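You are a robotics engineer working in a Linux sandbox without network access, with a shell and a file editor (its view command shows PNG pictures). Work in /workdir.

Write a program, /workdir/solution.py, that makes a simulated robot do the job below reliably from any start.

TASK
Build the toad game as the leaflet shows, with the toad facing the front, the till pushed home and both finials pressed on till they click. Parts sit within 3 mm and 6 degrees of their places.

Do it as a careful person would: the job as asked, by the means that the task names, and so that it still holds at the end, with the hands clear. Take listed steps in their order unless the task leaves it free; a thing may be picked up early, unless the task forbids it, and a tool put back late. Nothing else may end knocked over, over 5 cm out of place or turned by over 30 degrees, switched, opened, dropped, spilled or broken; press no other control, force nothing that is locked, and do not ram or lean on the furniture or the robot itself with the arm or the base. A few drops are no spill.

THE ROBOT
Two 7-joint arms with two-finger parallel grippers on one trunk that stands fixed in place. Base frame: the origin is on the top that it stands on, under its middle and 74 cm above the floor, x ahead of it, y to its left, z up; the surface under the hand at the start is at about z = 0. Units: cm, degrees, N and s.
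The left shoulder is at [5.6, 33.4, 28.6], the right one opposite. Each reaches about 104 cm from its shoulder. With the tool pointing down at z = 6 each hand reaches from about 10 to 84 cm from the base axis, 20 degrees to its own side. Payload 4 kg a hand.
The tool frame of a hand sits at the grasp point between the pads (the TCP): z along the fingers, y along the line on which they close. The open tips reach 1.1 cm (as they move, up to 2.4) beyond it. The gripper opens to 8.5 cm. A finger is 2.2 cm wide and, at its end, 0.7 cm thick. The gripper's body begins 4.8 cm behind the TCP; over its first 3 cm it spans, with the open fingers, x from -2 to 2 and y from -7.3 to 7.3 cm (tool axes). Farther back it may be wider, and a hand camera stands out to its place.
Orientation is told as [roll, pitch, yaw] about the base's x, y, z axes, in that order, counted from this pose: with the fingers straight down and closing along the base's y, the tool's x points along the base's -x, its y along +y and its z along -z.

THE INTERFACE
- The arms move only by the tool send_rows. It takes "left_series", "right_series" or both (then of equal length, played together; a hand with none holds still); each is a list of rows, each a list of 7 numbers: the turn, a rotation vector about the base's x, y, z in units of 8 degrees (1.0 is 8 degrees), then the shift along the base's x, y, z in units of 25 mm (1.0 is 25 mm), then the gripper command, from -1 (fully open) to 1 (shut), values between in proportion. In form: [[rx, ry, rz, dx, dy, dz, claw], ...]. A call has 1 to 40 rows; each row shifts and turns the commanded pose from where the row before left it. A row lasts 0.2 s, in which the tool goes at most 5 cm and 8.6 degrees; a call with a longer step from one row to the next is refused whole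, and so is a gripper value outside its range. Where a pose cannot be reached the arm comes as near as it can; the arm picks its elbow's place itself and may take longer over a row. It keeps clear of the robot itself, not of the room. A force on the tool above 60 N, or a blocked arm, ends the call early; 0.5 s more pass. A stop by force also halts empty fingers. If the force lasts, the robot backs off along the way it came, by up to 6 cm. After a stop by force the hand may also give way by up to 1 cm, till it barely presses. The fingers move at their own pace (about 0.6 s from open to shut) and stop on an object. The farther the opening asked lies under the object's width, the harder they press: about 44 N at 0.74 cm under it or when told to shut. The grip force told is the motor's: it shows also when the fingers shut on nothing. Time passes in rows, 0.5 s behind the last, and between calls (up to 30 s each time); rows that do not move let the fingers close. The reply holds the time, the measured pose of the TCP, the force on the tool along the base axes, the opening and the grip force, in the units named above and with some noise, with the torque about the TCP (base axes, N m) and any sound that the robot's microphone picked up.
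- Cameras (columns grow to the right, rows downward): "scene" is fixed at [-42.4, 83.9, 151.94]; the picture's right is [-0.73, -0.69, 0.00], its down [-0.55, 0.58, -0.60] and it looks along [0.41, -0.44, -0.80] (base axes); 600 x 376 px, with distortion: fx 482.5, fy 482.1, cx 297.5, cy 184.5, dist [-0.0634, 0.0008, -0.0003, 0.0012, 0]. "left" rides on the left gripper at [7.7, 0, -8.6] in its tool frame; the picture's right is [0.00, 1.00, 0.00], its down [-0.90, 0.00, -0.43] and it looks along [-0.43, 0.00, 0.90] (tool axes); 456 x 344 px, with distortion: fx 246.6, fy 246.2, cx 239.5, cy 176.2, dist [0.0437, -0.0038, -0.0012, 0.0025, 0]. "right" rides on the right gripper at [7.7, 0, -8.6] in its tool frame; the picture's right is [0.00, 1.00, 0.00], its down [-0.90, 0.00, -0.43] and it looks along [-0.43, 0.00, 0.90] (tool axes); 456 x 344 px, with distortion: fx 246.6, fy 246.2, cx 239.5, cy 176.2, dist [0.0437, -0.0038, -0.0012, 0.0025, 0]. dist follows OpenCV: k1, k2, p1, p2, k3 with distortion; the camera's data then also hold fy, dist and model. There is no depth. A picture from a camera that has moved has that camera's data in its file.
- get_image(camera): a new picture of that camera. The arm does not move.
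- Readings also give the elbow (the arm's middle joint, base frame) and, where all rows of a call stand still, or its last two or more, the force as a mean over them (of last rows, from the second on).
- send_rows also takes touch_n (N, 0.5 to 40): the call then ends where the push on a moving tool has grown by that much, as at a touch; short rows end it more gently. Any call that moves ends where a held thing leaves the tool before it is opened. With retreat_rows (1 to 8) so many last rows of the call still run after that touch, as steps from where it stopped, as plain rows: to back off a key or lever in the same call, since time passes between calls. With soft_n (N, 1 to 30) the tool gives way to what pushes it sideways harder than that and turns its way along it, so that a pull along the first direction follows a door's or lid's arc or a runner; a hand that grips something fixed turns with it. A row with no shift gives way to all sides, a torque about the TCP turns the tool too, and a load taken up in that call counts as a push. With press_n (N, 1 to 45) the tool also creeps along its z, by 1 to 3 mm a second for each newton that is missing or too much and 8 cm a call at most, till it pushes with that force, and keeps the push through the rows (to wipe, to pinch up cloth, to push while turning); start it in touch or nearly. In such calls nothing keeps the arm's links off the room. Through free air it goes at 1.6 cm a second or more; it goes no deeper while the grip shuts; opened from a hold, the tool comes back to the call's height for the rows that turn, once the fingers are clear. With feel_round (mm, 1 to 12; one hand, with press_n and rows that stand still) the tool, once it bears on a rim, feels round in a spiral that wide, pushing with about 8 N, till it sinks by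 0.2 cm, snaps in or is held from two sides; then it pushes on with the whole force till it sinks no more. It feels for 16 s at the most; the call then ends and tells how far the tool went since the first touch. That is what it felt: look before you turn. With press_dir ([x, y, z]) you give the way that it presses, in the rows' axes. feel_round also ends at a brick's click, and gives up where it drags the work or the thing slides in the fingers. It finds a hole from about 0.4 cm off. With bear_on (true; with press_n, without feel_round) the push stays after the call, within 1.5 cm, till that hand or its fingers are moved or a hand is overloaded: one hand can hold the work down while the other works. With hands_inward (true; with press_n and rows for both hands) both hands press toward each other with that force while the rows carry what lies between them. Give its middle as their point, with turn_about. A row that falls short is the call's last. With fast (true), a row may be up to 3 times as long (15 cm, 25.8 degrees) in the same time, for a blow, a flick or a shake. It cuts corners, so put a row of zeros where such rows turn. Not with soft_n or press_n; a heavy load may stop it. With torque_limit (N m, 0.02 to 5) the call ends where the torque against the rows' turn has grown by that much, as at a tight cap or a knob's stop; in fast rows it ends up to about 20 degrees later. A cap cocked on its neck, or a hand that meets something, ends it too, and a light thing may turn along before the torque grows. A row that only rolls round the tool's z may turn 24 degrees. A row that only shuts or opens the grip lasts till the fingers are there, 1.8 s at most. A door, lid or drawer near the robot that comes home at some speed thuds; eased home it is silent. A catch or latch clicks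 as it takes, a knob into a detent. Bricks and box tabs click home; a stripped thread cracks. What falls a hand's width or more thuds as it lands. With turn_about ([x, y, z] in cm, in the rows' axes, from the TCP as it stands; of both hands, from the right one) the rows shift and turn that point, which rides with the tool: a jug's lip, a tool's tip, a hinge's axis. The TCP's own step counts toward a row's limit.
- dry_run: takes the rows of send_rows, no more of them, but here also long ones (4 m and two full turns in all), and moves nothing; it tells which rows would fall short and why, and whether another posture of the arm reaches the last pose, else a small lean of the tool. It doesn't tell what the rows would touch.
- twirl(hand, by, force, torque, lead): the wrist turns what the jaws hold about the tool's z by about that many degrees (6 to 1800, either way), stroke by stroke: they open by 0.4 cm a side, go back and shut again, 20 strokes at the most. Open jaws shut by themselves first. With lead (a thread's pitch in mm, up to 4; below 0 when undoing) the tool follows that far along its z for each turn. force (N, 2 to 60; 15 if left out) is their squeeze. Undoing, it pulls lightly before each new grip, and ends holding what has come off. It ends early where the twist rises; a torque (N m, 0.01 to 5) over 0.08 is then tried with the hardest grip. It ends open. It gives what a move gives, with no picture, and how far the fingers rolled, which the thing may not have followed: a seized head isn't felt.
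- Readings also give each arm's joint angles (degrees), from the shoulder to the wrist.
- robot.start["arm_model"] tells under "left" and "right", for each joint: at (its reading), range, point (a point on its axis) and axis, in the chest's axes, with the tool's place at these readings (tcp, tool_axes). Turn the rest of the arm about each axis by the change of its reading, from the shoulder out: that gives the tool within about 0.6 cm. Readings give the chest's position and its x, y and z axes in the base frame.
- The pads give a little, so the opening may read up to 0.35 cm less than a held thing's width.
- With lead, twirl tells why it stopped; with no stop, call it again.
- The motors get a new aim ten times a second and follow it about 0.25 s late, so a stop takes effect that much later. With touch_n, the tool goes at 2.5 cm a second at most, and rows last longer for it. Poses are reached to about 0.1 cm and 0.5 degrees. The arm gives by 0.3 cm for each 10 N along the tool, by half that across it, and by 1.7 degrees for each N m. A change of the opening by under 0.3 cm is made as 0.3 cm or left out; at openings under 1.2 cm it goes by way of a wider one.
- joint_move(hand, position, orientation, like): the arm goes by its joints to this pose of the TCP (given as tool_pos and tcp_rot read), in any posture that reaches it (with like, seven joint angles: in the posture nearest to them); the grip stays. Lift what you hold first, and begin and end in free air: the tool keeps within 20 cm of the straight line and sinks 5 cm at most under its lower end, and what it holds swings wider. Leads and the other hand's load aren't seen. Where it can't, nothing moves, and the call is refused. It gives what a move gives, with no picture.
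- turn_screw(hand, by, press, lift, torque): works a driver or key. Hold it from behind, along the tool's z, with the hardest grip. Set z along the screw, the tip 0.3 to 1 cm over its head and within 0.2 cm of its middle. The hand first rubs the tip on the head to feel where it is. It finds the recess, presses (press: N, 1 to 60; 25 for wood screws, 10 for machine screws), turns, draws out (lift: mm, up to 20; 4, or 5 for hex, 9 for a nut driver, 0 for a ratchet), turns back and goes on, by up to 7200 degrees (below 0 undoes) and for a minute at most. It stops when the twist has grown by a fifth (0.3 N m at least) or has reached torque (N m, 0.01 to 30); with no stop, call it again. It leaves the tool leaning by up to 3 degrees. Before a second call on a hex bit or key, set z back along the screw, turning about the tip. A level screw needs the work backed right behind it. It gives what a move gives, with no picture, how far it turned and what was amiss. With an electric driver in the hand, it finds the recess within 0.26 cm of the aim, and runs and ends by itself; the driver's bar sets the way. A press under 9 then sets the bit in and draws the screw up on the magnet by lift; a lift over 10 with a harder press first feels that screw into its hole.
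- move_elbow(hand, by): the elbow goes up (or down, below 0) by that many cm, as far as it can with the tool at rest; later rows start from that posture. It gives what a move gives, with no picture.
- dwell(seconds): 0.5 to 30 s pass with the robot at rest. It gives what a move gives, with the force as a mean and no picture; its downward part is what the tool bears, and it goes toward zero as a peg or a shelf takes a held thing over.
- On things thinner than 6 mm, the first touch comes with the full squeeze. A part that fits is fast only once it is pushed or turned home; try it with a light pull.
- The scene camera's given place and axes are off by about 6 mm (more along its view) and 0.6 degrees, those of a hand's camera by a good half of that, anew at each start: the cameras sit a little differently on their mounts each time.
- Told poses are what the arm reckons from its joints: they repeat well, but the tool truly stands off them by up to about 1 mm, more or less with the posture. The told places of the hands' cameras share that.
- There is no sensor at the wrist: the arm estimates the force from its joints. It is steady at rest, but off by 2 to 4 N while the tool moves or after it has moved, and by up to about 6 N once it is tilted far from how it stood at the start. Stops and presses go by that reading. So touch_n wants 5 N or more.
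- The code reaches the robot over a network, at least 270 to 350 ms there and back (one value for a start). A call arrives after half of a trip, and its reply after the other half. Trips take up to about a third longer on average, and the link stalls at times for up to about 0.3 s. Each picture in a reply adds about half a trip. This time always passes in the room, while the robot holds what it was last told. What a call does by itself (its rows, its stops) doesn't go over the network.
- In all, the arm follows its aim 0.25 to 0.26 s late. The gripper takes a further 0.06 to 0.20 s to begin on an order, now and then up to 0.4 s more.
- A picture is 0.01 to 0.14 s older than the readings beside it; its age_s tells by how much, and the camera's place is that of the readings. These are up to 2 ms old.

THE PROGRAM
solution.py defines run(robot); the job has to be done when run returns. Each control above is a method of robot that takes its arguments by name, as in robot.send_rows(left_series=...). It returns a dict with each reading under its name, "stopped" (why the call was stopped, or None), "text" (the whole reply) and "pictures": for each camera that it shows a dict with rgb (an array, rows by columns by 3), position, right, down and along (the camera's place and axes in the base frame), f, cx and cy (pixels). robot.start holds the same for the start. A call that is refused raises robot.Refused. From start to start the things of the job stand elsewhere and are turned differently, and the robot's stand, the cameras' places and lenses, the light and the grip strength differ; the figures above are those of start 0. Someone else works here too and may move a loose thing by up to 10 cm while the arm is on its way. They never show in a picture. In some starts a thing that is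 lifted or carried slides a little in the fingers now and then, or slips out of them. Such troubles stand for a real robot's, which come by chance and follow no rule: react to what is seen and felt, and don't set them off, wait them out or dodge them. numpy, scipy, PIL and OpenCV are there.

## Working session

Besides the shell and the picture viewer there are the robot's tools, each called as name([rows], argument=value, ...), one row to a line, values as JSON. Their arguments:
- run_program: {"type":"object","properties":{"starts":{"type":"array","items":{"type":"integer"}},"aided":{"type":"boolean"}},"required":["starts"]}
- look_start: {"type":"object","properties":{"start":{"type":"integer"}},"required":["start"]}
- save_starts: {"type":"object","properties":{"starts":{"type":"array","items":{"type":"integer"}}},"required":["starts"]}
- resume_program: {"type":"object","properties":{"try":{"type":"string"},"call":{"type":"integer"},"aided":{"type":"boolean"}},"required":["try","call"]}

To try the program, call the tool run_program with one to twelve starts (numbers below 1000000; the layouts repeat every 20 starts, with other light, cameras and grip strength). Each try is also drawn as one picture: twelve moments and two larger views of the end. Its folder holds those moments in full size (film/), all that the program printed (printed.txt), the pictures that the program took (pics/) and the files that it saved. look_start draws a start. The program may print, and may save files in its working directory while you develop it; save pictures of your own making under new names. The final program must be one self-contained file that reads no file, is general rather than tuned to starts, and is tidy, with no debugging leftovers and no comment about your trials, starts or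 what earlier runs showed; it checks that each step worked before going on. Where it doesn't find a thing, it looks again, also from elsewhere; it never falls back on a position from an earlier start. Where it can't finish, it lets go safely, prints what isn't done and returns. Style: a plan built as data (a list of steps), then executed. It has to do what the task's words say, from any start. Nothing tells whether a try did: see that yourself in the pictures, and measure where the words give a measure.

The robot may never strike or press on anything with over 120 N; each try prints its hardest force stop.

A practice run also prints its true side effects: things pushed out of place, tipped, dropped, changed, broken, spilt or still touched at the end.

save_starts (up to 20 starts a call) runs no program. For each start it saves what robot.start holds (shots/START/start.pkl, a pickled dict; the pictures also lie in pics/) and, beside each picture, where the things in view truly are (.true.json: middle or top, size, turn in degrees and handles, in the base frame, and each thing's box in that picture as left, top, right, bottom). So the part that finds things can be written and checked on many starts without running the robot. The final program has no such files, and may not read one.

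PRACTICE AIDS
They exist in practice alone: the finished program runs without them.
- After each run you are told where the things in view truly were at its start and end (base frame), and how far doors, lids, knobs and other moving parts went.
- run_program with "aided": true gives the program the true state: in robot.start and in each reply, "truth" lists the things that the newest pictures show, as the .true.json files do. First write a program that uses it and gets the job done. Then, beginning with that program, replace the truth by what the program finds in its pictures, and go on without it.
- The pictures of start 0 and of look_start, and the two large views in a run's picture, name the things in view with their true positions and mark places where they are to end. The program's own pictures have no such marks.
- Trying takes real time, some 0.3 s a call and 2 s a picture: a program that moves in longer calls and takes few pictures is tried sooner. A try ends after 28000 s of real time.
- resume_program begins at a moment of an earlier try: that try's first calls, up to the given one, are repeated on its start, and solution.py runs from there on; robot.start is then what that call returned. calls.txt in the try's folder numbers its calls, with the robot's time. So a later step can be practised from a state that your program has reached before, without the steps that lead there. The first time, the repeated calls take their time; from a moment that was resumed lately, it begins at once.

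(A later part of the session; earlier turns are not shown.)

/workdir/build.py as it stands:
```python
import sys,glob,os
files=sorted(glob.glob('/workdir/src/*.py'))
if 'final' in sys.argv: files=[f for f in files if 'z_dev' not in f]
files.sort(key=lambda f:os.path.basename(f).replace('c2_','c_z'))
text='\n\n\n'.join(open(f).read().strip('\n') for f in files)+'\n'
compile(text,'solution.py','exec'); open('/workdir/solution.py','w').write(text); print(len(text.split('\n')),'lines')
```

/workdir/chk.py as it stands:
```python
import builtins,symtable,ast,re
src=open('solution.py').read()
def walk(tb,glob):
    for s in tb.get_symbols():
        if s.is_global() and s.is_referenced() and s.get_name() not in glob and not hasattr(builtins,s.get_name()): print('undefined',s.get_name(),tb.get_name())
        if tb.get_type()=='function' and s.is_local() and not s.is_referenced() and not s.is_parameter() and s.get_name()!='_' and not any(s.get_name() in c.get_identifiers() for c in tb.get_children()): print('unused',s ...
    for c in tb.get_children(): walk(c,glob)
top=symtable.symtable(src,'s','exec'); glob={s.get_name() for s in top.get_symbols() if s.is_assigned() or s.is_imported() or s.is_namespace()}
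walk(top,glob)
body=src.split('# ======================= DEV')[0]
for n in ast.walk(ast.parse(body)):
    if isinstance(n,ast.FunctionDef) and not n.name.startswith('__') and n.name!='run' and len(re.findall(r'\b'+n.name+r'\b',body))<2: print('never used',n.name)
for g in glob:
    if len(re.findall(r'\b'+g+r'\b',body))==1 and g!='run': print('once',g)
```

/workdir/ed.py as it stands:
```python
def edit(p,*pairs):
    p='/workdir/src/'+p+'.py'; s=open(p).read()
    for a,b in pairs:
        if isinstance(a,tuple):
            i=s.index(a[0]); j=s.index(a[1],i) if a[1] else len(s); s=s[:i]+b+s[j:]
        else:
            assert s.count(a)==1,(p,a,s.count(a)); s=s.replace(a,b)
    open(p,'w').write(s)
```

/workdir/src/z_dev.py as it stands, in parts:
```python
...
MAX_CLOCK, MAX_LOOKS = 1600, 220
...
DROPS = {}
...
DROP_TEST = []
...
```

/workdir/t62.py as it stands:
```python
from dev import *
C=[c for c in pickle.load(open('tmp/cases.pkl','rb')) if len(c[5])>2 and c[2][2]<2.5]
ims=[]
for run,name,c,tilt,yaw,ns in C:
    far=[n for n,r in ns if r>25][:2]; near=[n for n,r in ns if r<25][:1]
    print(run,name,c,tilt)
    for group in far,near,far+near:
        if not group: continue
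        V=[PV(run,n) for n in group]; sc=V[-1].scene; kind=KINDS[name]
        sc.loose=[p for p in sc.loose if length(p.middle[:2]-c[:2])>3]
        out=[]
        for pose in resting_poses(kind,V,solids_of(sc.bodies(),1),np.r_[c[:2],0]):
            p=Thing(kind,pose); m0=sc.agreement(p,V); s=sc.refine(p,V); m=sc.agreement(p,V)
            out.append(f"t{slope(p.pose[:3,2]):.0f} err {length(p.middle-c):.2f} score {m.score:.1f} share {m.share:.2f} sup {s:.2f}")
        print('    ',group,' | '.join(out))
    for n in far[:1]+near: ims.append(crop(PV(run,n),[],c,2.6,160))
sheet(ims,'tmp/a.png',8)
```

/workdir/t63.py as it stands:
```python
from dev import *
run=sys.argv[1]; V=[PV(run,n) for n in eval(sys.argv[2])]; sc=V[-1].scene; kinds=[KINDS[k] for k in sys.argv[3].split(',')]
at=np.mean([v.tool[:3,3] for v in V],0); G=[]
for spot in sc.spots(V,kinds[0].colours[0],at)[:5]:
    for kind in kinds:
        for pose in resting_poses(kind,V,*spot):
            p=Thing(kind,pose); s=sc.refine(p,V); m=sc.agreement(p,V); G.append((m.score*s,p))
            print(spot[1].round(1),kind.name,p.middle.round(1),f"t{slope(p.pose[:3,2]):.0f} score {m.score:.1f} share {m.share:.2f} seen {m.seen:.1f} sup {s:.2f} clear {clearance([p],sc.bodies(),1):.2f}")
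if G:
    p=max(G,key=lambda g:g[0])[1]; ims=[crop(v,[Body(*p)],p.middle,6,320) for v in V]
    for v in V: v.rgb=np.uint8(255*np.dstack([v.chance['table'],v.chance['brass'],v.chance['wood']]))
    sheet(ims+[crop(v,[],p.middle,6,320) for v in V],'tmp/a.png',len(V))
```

```bash
cd /workdir && export OMP_NUM_THREADS=1 && for r in "range(67,69)" "range(69,73)" "range(76,80)"; do echo $r; python t63.py 016_start52 "$r" finial; done; python t62.py; sed -n 505,560p runs/016_start52/log.txt | cut -c1-170
```

```text
range(67,69)
range(69,73)
[38.8 -0.2  0. ] finial [38.7 -0.2  1.6] t0 score 9.0 share 0.38 seen 4.0 sup 0.26 clear 1.00
[38.8 -0.2  0. ] finial [38.7 -0.   1.1] t101 score 12.0 share 0.43 seen 3.7 sup 0.31 clear 1.00
range(76,80)
[37.7  0.4  0. ] finial [38.7  0.1  1.6] t0 score 0.3 share 0.17 seen 0.3 sup 0.42 clear -0.34
[37.7  0.4  0. ] finial [39.   0.2  1.1] t101 score 0.7 share 0.16 seen 0.6 sup 0.41 clear -0.55
014_start29 finial [35.8, -41.1, 1.6] 0
     [53, 54] t0 err 0.05 score 7.1 share 0.71 sup 0.63 | t101 err 1.06 score 4.3 share 0.33 sup 0.43
     [55] t0 err 0.24 score 3.9 share 0.65 sup 0.66 | t101 err 1.00 score 3.2 share 0.43 sup 0.34
     [53, 54, 55] t0 err 0.09 score 11.0 share 0.69 sup 0.62 | t101 err 0.94 score 6.9 share 0.35 sup 0.31
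014_start29 finial [35.7, -39.2, 1.1] 101
     [62, 63] t0 err 0.60 score 4.9 share 0.49 sup 0.41 | t101 err 0.13 score 5.9 share 0.46 sup 0.39
     [64] t0 err 0.57 score 1.3 share 0.14 sup 0.16 | t101 err 1.30 score 1.5 share 0.16 sup 0.22
     [62, 63, 64] t0 err 0.53 score 5.9 share 0.30 sup 0.27 | t101 err 0.04 score 7.3 share 0.31 sup 0.32
014_start32 finial [39.0, -8.0, 1.1] 101
     [65, 66] t0 err 0.61 score 5.0 share 0.50 sup 0.35 | t101 err 0.15 score 7.5 share 0.57 sup 0.45
     [67] t0 err 0.69 score 3.8 share 0.53 sup 0.18 | t101 err 0.04 score 4.5 share 0.53 sup 0.46
     [65, 66, 67] t0 err 0.59 score 8.8 share 0.51 sup 0.32 | t101 err 0.08 score 11.9 share 0.55 sup 0.45
014_start32 finial [38.4, -9.5, 1.6] 0
     [68, 69] t0 err 0.08 score 8.3 share 0.81 sup 0.72 | t101 err 1.01 score 5.8 share 0.43 sup 0.42
     [70] t0 err 0.21 score 4.4 share 0.74 sup 0.54 | t101 err 0.97 score 3.7 share 0.50 sup 0.37
     [68, 69, 70] t0 err 0.07 score 12.7 share 0.78 sup 0.65 | t101 err 0.91 score 9.0 share 0.43 sup 0.38
015_start27 finial [39.0, -39.9, 1.1] 101
     [54, 55] t0 err 0.65 score 7.0 share 0.70 sup 0.39 | t101 err 0.16 score 9.5 share 0.73 sup 0.59
     [58] t0 err 0.76 score 3.0 share 0.42 sup 0.30 | t101 err 0.20 score 5.9 share 0.85 sup 0.65
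     [54, 55, 58] t0 err 0.71 score 9.9 share 0.59 sup 0.34 | t101 err 0.14 score 14.8 share 0.74 sup 0.64
015_start27 finial [39.5, -39.6, 1.1] 101
     [69, 70] t0 err 0.63 score 6.8 share 0.67 sup 0.26 | t101 err 0.22 score 9.3 share 0.71 sup 0.57
     [73] t0 err 0.73 score 2.7 share 0.40 sup 0.29 | t101 err 0.27 score 5.3 share 0.78 sup 0.41
     [69, 70, 73] t0 err 0.64 score 9.3 share 0.56 sup 0.29 | t101 err 0.07 score 14.6 share 0.74 sup 0.49
015_start27 finial [39.5, -39.4, 1.1] 101
     [78, 79] t0 err 0.60 score 6.9 share 0.68 sup 0.38 | t101 err 0.25 score 9.3 share 0.71 sup 0.56
     [82] t0 err 1.03 score 4.6 share 0.78 sup 0.34 | t101 err 0.20 score 5.4 share 0.72 sup 0.66
     [78, 79, 82] t0 err 0.75 score 11.4 share 0.71 sup 0.35 | t101 err 0.19 score 14.3 share 0.70 sup 0.60
015_start27 finial [38.9, -39.4, 1.1] 101
     [98, 99] t0 err 0.62 score 6.8 share 0.68 sup 0.30 | t101 err 0.19 score 9.3 share 0.72 sup 0.59
     [102] t0 err 0.82 score 4.5 share 0.77 sup 0.35 | t101 err 0.15 score 5.3 share 0.71 sup 0.66
     [98, 99, 102] t0 err 0.71 score 11.3 share 0.71 sup 0.31 | t101 err 0.13 score 14.4 share 0.71 sup 0.60
016_start42 finial [47.5, 12.4, 1.6] 0
     [54, 55] t0 err 0.17 score 7.6 share 0.76 sup 0.73 | t101 err 1.04 score 5.1 share 0.38 sup 0.41
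     [56] t0 err 0.25 score 4.1 share 0.70 sup 0.64 | t101 err 0.98 score 3.6 share 0.48 sup 0.50
     [54, 55, 56] t0 err 0.19 score 11.7 share 0.74 sup 0.71 | t101 err 1.00 score 8.6 share 0.41 sup 0.40
016_start43 finial [39.5, -36.3, 1.6] 0
     [54, 55] t0 err 0.16 score 7.2 share 0.71 sup 0.72 | t101 err 1.16 score 4.3 share 0.33 sup 0.48
     [56] t0 err 0.45 score 3.1 share 0.51 sup 0.60 | t101 err 1.19 score 2.4 share 0.32 sup 0.31
     [54, 55, 56] t0 err 0.16 score 10.4 share 0.65 sup 0.63 | t101 err 1.03 score 6.5 share 0.31 sup 0.36
016_start47 finial [38.9, -40.4, 1.1] 101
     [64, 65] t0 err 0.77 score 6.4 share 0.65 sup 0.44 | t101 err 0.23 score 9.1 share 0.70 sup 0.63
     [66] t0 err 0.63 score 2.9 share 0.66 sup 0.25 | t101 err 0.14 score 4.5 share 0.71 sup 0.41
     [64, 65, 66] t0 err 0.61 score 9.4 share 0.65 sup 0.36 | t101 err 0.22 score 13.6 share 0.70 sup 0.58
016_start47 finial [39.7, -41.2, 1.6] 0
     [67, 68] t0 err 0.07 score 7.9 share 0.78 sup 0.76 | t101 err 1.07 score 5.0 share 0.38 sup 0.45
     [69] t0 err 0.28 score 4.2 share 0.71 sup 0.69 | t101 err 1.01 score 3.7 share 0.49 sup 0.34
     [67, 68, 69] t0 err 0.07 score 12.2 share 0.76 sup 0.70 | t101 err 1.07 score 8.0 share 0.39 sup 0.35
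016_start49 finial [39.6, -40.9, 1.6] 0
     [55, 56] t0 err 0.09 score 6.7 share 0.66 sup 0.80 | t101 err 1.01 score 4.0 share 0.30 sup 0.45
     [57] t0 err 0.28 score 4.0 share 0.68 sup 0.69 | t101 err 1.06 score 3.3 share 0.44 sup 0.36
     [55, 56, 57] t0 err 0.10 score 10.8 share 0.68 sup 0.76 | t101 err 1.06 score 6.9 share 0.33 sup 0.48
016_start49 finial [39.3, -40.3, 1.6] 0
     [70, 71] t0 err 0.09 score 6.5 share 0.65 sup 0.73 | t101 err 1.04 score 3.7 share 0.28 sup 0.41
     [72] t0 err 0.30 score 3.9 share 0.66 sup 0.72 | t101 err 1.06 score 3.2 share 0.43 sup 0.36
     [70, 71, 72] t0 err 0.09 score 10.4 share 0.65 sup 0.68 | t101 err 1.07 score 6.6 share 0.32 sup 0.42
016_start52 mill [39.0, 0.4, 1.1] 45
     [28, 29] t0 err 0.03 score 16.0 share 0.80 sup 0.72
     [30] t0 err 0.07 score 10.7 share 0.89 sup 0.58
     [28, 29, 30] t0 err 0.04 score 26.4 share 0.83 sup 0.70
016_start52 finial [38.8, 0.0, 1.1] 101
     [67, 68] t0 err 0.60 score 4.8 share 0.47 sup 0.29 | t101 err 0.23 score 7.6 share 0.60 sup 0.35
     [80] t0 err 0.78 score 4.0 share 0.64 sup 0.15 | t101 err 1.00 score 6.2 share 0.91 sup 0.71
     [67, 68, 80] t0 err 0.67 score 7.9 share 0.49 sup 0.23 | t101 err 0.28 score 11.0 share 0.54 sup 0.25
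016_start52 finial [39.3, 7.8, 1.1] 101
     [81, 82] t0 err 0.54 score 6.2 share 0.61 sup 0.43 | t101 err 0.08 score 7.8 share 0.59 sup 0.37
     [81, 82] t0 err 0.54 score 6.2 share 0.61 sup 0.43 | t101 err 0.08 score 7.8 share 0.59 sup 0.37
016_start55 finial [39.2, -39.9, 1.1] 101
     [54, 55] t0 err 0.78 score 7.4 share 0.75 sup 0.38 | t101 err 0.16 score 9.5 share 0.73 sup 0.61
     [56] t0 err 0.54 score 6.2 share 0.71 sup 0.24 | t101 err 0.13 score 7.7 share 0.76 sup 0.77
     [54, 55, 56] t0 err 0.66 score 13.4 share 0.71 sup 0.30 | t101 err 0.14 score 17.4 share 0.75 sup 0.65
016_start55 finial [39.4, -40.3, 1.6] 0
     [57, 58] t0 err 0.12 score 8.1 share 0.80 sup 0.75 | t101 err 0.99 score 5.5 share 0.42 sup 0.39
     [59] t0 err 0.19 score 5.4 share 0.92 sup 0.70 | t101 err 0.70 score 4.8 share 0.65 sup 0.49
     [57, 58, 59] t0 err 0.19 score 13.3 share 0.83 sup 0.73 | t101 err 0.78 score 9.2 share 0.46 sup 0.39
016_start59 finial [39.0, -48.8, 1.6] 0
     [50, 51] t0 err 0.11 score 7.7 share 0.77 sup 0.71 | t101 err 0.99 score 4.8 share 0.36 sup 0.40
     [52] t0 err 0.11 score 4.9 share 0.85 sup 0.81 | t101 err 0.71 score 4.2 share 0.56 sup 0.43
     [50, 51, 52] t0 err 0.13 score 12.5 share 0.79 sup 0.71 | t101 err 1.00 score 8.4 share 0.41 sup 0.38
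016_start59 finial [39.3, -16.3, 1.6] 0
     [57, 58] t0 err 0.15 score 8.0 share 0.80 sup 0.67 | t101 err 1.20 score 5.4 share 0.41 sup 0.30
     [59] t0 err 0.32 score 2.3 share 0.39 sup 0.43 | t101 err 1.04 score 1.4 share 0.19 sup 0.36
     [57, 58, 59] t0 err 0.15 score 10.3 share 0.65 sup 0.57 | t101 err 1.09 score 6.5 share 0.32 sup 0.28
751#364 r transit<dev_transit 2 [38.93 -0.86 7.46] e [0.07 0.05 0.02] 0.3 F [-1 1 1] g 2.35 q [50 37 9 102 -7 42 -128] 
754#365 r feel<set_down 10 [39.00 -0.90 3.34] e [-0.00 0.09 -0.68] 0.2 F [-1 1 1] g 2.35 TOUCH
755#366 r feel<set_down 2 [38.99 -0.90 3.34] e [0.01 0.09 -0.68] 0.2 F [-2 0 1] g 2.35 TOUCH
757#367 r set_fingers<release 1 [39.00 -0.90 3.34] e [-0.01 0.00 0.00] 0.0 F [-1 0 1] g 4.05 
758#368 r set_down<deliver 5 [38.93 -0.86 10.40] e [0.07 -0.04 -0.06] 0.1 F [-0 1 -0] g 4.05 
763#369 r transit<dev_transit 16 [38.98 -0.12 25.03] e [0.01 0.04 -0.03] 0.5 F [0 2 -0] g 8.47 q [36 25 -13 86 6 69 -50] 
763#370 LOOK 67 r view<views_round 
768#371 r transit<dev_transit 21 [38.98 -0.07 24.99] e [0.01 -0.01 0.01] 0.3 F [0 2 2] g 8.47 q [14 32 -50 86 25 74 83] 
768#372 LOOK 68 r view<views_round 
768#372    find_parts till[23.2 -26.5 2.3]/0 finial[38.9 -32.1 1.9]/101 
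774#373 r transit<dev_transit 21 [45.04 -0.01 24.98] e [-0.05 -0.07 0.02] 0.2 F [-0 1 0] g 8.47 q [33 31 -12 77 6 73 -45] 
774#374 LOOK 69 r view<views_round 
780#375 r transit<dev_transit 21 [33.91 2.86 25.00] e [-0.12 0.06 0.00] 0.3 F [0 2 0] g 8.47 q [20 31 -51 88 25 73 76] 
780#376 LOOK 70 r view<views_round 
783#377 r transit<dev_transit 9 [39.07 5.94 24.97] e [-0.08 -0.02 0.03] 0.4 F [0 0 -0] g 8.47 q [30 34 -34 76 18 76 26] 
783#378 LOOK 71 r view<views_round 
789#379 r transit<dev_transit 25 [39.05 -6.04 24.99] e [-0.06 -0.04 0.01] 0.2 F [1 2 -1] g 8.47 q [45 19 8 95 -3 67 -126] 
789#380 LOOK 72 r view<views_round 
789#380    find_parts till[23.2 -26.5 2.3]/0 finial[38.9 -32.1 1.9]/101 (4.6s)
789#380 EXPLORED views 69 72 5s
789#380    advance ======== left finial False (35.8s)
789#380 PICK finial right g [17] 1.1 rough cost 8.0 open 2.7 [38.9 -32.1 1.9] level lean 11
800#381 r transit<dev_transit 11 [39.22 -31.09 13.09] e [-0.09 0.06 0.04] 0.3 F [0 1 -0] g 8.47 q [13 22 2 119 13 45 -36] 
800#382 LOOK 73 r pick_up<dev_pick 
800#382    measure finial refine<confirm [0.22 -0.04 0.00 0.00 0.00 -3.01 0.00 0.00] sup 0.45
802#383 r set_fingers<pick_up 1 [39.22 -31.06 13.08] e [-0.04 0.00 0.03] 0.2 F [0 1 -0] g 2.67 
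804#384 r close_in<pick_up 5 [39.00 -32.35 6.21] e [-0.02 -0.01 0.02] 0.5 F [0 2 -0] g 2.67 
805#385 r close_in<pick_up 2 [38.99 -32.35 6.25] e [-0.01 -0.01 -0.02] 0.1 F [-2 2 2] g 2.67 
806#386 r feel<pick_up 2 [38.89 -32.58 5.30] e [0.05 0.04 -0.02] 0.2 F [-1 1 1] g 2.67 
808#387 r set_fingers<pick_up 1 [38.93 -32.49 5.38] e [-0.02 -0.07 -0.09] 0.2 F [-2 1 4] g 1.0 
810#388 r pick_up<dev_pick 4 [39.03 -32.05 7.78] e [0.01 -0.01 0.01] 0.2 F [-1 0 -0] g 1.0 
811#389 r pick_up<dev_pick 4 [38.96 -32.07 12.76] e [0.08 0.01 0.02] 0.2 F [-1 2 -1] g 1.0 
817#390 r transit<dev_transit 10 [38.61 0.11 8.69] e [-0.03 -0.09 0.02] 0.4 F [-1 0 0] g 1.0 q [46 41 10 92 -16 57 -119] 
819#391 r feel<set_down 10 [38.61 0.06 6.19] e [-0.03 -0.04 -2.31] 0.3 F [1 1 -1] g 1.0 TOUCH
820#392 r feel<set_down 5 [38.61 0.09 6.19] e [-0.03 -0.07 -2.31] 0.3 F [0 0 -0] g 1.0 TOUCH
822#393 r set_fingers<release 1 [38.61 0.10 6.18] e [0.00 -0.01 0.01] 0.0 F [0 1 -1] g 2.67 
823#394 r set_down<deliver 5 [40.02 0.07 13.08] e [-0.07 0.03 -0.02] 0.1 F [-1 2 -0] g 2.67 
827#395 r transit<dev_transit 13 [39.08 0.09 25.06] e [-0.05 -0.01 -0.06] 0.4 F [-0 1 -2] g 8.53 q [40 24 -8 86 4 69 -48] 
827#396 LOOK 74 r view<views_round 
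833#397 r transit<dev_transit 21 [39.07 0.07 24.98] e [-0.04 0.01 0.02] 0.2 F [-0 3 -0] g 8.53 q [18 31 -43 85 21 73 86] 
833#398 LOOK 75 r view<views_round 
833#398    find_parts till[23.2 -26.5 2.3]/0 finial[39.0 -0.0 1.6]/0 
833#398    measure finial refine<explore [-0.01 -0.01 0.00 0.00 0.00 -1.02 0.67 -0.15] sup 0.42
839#399 r transit<dev_transit 21 [44.99 0.05 25.03] e [0.04 0.03 -0.03] 0.3 F [-0 0 -1] g 8.53 q [37 30 -5 77 3 73 -42] 
839#400 LOOK 76 r view<views_round 
844#401 r transit<dev_transit 21 [33.79 2.99 24.98] e [0.04 0.09 0.02] 0.1 F [1 2 -2] g 8.53 q [24 29 -45 88 21 72 79] 
844#402 LOOK 77 r view<views_round 
848#403 r transit<dev_transit 9 [39.06 5.99 24.95] e [-0.03 0.09 0.05] 0.3 F [0 -0 -0] g 8.53 q [34 33 -28 76 15 75 28] 
848#404 LOOK 78 r view<views_round 
854#405 r transit<dev_transit 25 [39.01 -5.92 24.94] e [0.02 -0.00 0.06] 0.3 F [-1 1 2] g 8.53 q [48 19 13 95 -5 67 -125] 
854#406 LOOK 79 r view<views_round 
854#406    find_parts till[23.2 -26.5 2.3]/0 finial[39.0 -0.0 1.6]/0 finial[39.0 0.2 1.1]/101 (6.1s)
854#406    measure finial refine<explore [-0.00 0.01 0.00 0.00 0.00 0.87 0.77 0.21] sup 0.41
854#406 EXPLORED views 76 79 7s
854#406 FOUND finial [38.9 0.2 1.1] tilt 101 level true [([38.8, -0.3, 1.1], 101, 57.0)]
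854#406    advance ======== left finial False (12.5s)
```

```bash
cd /workdir && sleep 60; cat tmp/t5.out; grep -h "slipped" runs/01[2-6]_*/log.txt | sed 's/.*SAY//' | sort | uniq -c; for f in runs/01[2-6]_*/log.txt; do grep -B3 "slipped" $f | cut -c1-150 | grep -v "^--" | awk -v f=$f '{print substr(f,6,12), $0}'; done | head -70
```

```text
0 8s 
1 11s fin:rg0w2.4 3.2 o1.0
2 19s fin:rg5w2.4 5.1/36>45 table@[ 39. -32.   1.] | til:rg1w1.6 4.1/8>8
3 18s fin:rg5w2.4 6.5/36>45 table@[ 39. -36.   1.]
4 9s til:rg1w1.6 3.6/8>8
5 13s til:rg1w1.6 4.4/8>8
6 16s bri:rg6w1.4 3.6 o0.6 | SHIFT 3.0 | til:rg1w1.6 3.5/8>8
7 13s fin:rg4w2.4 5.8/36>45 o1.0 table@[ 39. -40.   1.] | til:rg1w1.6 3.3/8>8
8 8s til:rg1w1.6 3.5/8>8
9 21s fin:rg5w2.4 6.7/29>45 table@[ 39. -40.   1.] | fin:rg10w2.4 7.1/1>1 o0.6 table@[ 38. -39.   1.] | fin:rg5w2.4 4.8/36>45 table@[ 39. -40.   1.] | til:rg5w3.7 3.0/15>15 table@[ 38. -39.   0.]
10 9s til:rg5w3.7 3.5/15>15 table@[ 42. -43.   0.]
11 8s til:rg1w1.6 3.2/8>8
12 16s mil:rg8w2.2 3.4 | fin:rg4w2.4 6.9/36>45 table@[ 39. -45.   1.] | fin:rg9w2.4 7.5/28>53 table@[39. -7.  1.] | SHIFT 3.0 | til:rg5w3.7 3.5/15>15 table@[42.  1.  0.]
13 8s 
14 8s til:rg5w3.7 3.7/15>15 table@[ 29. -28.   0.]
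15 14s fin:rg14w3.25 7.0/1>11 table@[ 38. -39.   1.] | fin:rg5w2.4 4.8/36>45 table@[ 39. -40.   1.] | til:rg5w3.7 3.1/15>15 table@[ 38. -39.   0.]
16 7s til:rg5w3.7 3.5/15>15 table@[ 38. -39.   0.]
17 7s til:rg5w3.7 3.0/15>15 table@[ 38. -47.   0.]
18 9s fin:rg0w2.4 3.6 o1.0
19 12s fin:rg4w2.4 6.2/36>45 table@[ 43. -49.   1.] | fin:rg4w2.4 5.5/36>45 o1.0 table@[ 39. -17.   1.] | til:rg5w3.7 3.9/15>15 table@[ 39. -14.   0.]
      1  left bridge: the bridge slipped out of the fingers
      1  left side wall: the side wall slipped out of the fingers
      1  mill: the mill slipped out of the fingers
      3  right finial: the finial slipped out of the fingers
      4  till: the till slipped out of the fingers
012_start0/l 672#359 LOOK 67 l pick_up<fetch true-est [0.07 0.07 0.03] tilt 0/0.1 yaw 180.0/179.3
012_start0/l 672#359    held till moved [0.04 0.00 0.14] [-0.0 -0.6 -0.0] sup 0.52 true-est [0.07 0.03 -0.11] tilt 0/0.4 yaw 180.0/179.3 (0.9s)
012_start0/l 677#360 l transit<slide_in 16 [28.70 9.57 21.93] e [3.06 21.75 0.07] 2.5 F [1 -1 1] g 0.0 q [36 9 -11 114 1 56 46]  heard: thud stopped in row 10 (lef
012_start0/l 677#360 SAY till: the till slipped out of the fingers
012_start0/l 815#423 l transit<view 13 [32.04 -12.14 38.02] e [-0.04 0.14 -0.02] 0.4 F [1 0 -1] g 1.6 q [61 30 1 53 -0 98 -150] 
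012_start0/l 815#424 LOOK 90 l view<find_cabinet true-est [0.04 -0.05 0.27] tilt 5/2.1 yaw 180.0/-179.9
012_start0/l 817#425 l transit<view 13 [32.08 -12.09 38.01] e [-0.08 0.09 -0.01] 67.5 F [0 0 1] g 0.0 q [58 30 -3 53 2 97 -129]  heard: thud stopped in row 4 (left
012_start0/l 817#425 SAY till: the till slipped out of the fingers
012_start1/l 353#185 LOOK 39 l pick_up<fetch true-est [-0.06 -0.13 0.04] tilt 0/0.2 yaw 1.0/1.0
012_start1/l 353#185    held side wall moved [-0.01 -0.01 0.19] [0.1 0.4 -0.0] sup 0.38 true-est [-0.00 -0.13 -0.16] tilt 0/0.6 yaw 1.0/1.1 (0.6s)
012_start1/l 357#186 l transit<slide_down 18 [33.72 24.31 23.95] e [-6.42 -12.15 0.05] 69.5 F [0 -0 -0] g 0.0 q [7 2 -11 118 1 60 -42]  heard: thud stopped in row 
012_start1/l 357#186 SAY left side wall: the side wall slipped out of the fingers
013_start17/ 113#35 LOOK 12 r pick_up<fetch true-est [-0.15 -0.00 0.04] tilt 0/0.2 yaw -90.0/-89.7
013_start17/ 113#35    held till moved [0.03 -0.02 0.17] [0.1 1.9 -0.1] sup 0.53 true-est [-0.17 0.08 -0.14] tilt 0/1.8 yaw -90.0/-89.7 (1.3s)
013_start17/ 118#36 r transit<set_down 7 [36.33 -49.39 11.98] e [-0.03 0.05 0.02] 0.4 F [-0 0 1] g 0.0 q [-26 31 9 106 -9 60 -6]  stopped in row 7 (right hand): th
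013_start17/ 118#36 SAY till: the till slipped out of the fingers
013_start4/l 230#84 r transit<set_down 5 [51.02 4.88 9.29] e [-0.05 -0.55 -1.69] 0.9 F [-6 0 26] g 1.6 q [34 55 -21 63 24 72 34] 
013_start4/l 230#84 SAY till: the right hand didn't get where it was sent
013_start4/l 232#85 r transit<slide_in 32 [50.94 4.43 22.28] e [-19.77 15.91 1.72] 172.8 F [-2 1 2] g 0.0 q [34 49 -23 51 23 90 38]  stopped in row 6 (right hand):
013_start4/l 232#85 SAY till: the till slipped out of the fingers
014_start22/ 634#335 r set_fingers<pick_up 1 [37.29 -12.60 3.69] e [-0.05 -0.01 -0.05] 0.3 F [0 -0 3] g 2.42 
014_start22/ 636#336 r pick_up<fetch 4 [37.24 -12.62 6.18] e [0.02 0.02 -0.01] 0.4 F [-1 -2 -1] g 2.42 
014_start22/ 638#337 r pick_up<fetch 4 [37.20 -12.59 11.11] e [0.05 -0.02 0.06] 0.3 F [-1 -1 -1] g 0.0  stopped in row 4 (right hand): the held thing left the tool
014_start22/ 638#337 SAY right finial: the finial slipped out of the fingers
016_start47/ 208#87 r pick_up<dev_pick 4 [36.58 -22.43 7.94] e [-0.04 -0.07 -0.01] 0.5 F [-1 0 -2] g 1.4 
016_start47/ 210#88 r pick_up<dev_pick 4 [36.53 -22.49 12.95] e [0.03 0.02 -0.01] 0.5 F [0 -0 -1] g 1.4 
016_start47/ 212#89 r transit<dev_transit 27 [36.57 -17.52 23.94] e [0.00 28.79 0.06] 134.7 F [0 1 -0] g 0.0 q [28 9 1 109 0 61 46]  heard: thud stopped in row 9 (
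016_start47/ 212#89 SAY left bridge: the bridge slipped out of the fingers
016_start47/ 644#318 r pick_up<dev_pick 4 [43.86 -21.38 7.73] e [-0.02 0.05 0.07] 0.3 F [1 0 -2] g 1.04 
016_start47/ 646#319 r pick_up<dev_pick 4 [43.88 -21.36 12.77] e [-0.03 0.01 -0.01] 0.3 F [-0 -0 -2] g 1.04 
016_start47/ 651#320 r transit<dev_transit 16 [40.05 -34.80 9.82] e [-1.36 -4.92 -1.11] 29.5 F [-0 -0 -1] g 0.0 q [-8 28 -2 116 -2 43 81]  stopped in row 12 (right
016_start47/ 651#320 SAY right finial: the finial slipped out of the fingers
016_start49/ 682#347 r set_fingers<pick_up 1 [38.28 -25.68 4.09] e [-0.01 -0.01 0.03] 0.5 F [-1 -2 1] g 2.36 
016_start49/ 683#348 r pick_up<dev_pick 4 [38.22 -25.66 6.52] e [0.05 -0.02 0.09] 0.5 F [-1 1 0] g 2.36 
016_start49/ 685#349 r pick_up<dev_pick 4 [38.19 -25.66 11.57] e [0.06 -0.01 -0.01] 0.2 F [-2 -0 1] g 0.0  stopped in row 4 (right hand): the held thing left the t
016_start49/ 685#349 SAY right finial: the finial slipped out of the fingers
016_start52/ 162#63 r pick_up<dev_pick 4 [38.22 -21.90 6.48] e [0.04 -0.01 0.04] 0.4 F [2 1 -0] g 2.15 
016_start52/ 164#64 r pick_up<dev_pick 4 [38.27 -21.95 11.61] e [-0.03 0.05 -0.11] 0.4 F [-1 1 -0] g 2.15 
016_start52/ 165#65 r transit<dev_transit 14 [38.25 -21.93 12.40] e [-20.93 21.95 9.60] 4.3 F [0 1 -0] g 0.0 q [34 21 20 122 -11 39 76]  stopped in row 1 (right ha
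016_start52/ 165#65 SAY mill: the mill slipped out of the fingers
```

```bash
cd /workdir && cat > /tmp/e2.py <<'EOF'
import sys; sys.path.insert(0,'/workdir')
from ed import edit
edit('z_dev', ("for n in DROP_TEST: DROPS.setdefault(n, []).append(rng.choice([0, 0.01, 0.2, 0.4, 0.6]))", "for n in DROP_TEST: DROPS.setdefault(str(rng.choice(n)), []).append(rng.choice([0, 0.01, 0.2, 0.4, 0.6]))"),
("DROP_TEST = []", "DROP_TEST = [['toad', 'toad', 'till'], ['back wall', 'side wall']]"),
("MAX_CLOCK, MAX_LOOKS = 1600, 220", "MAX_CLOCK, MAX_LOOKS = 1900, 260"))
EOF
python /tmp/e2.py && python build.py && python chk.py | grep -v unused; rm -rf src_017; cp -r src src_017
```

```text
2277 lines
```

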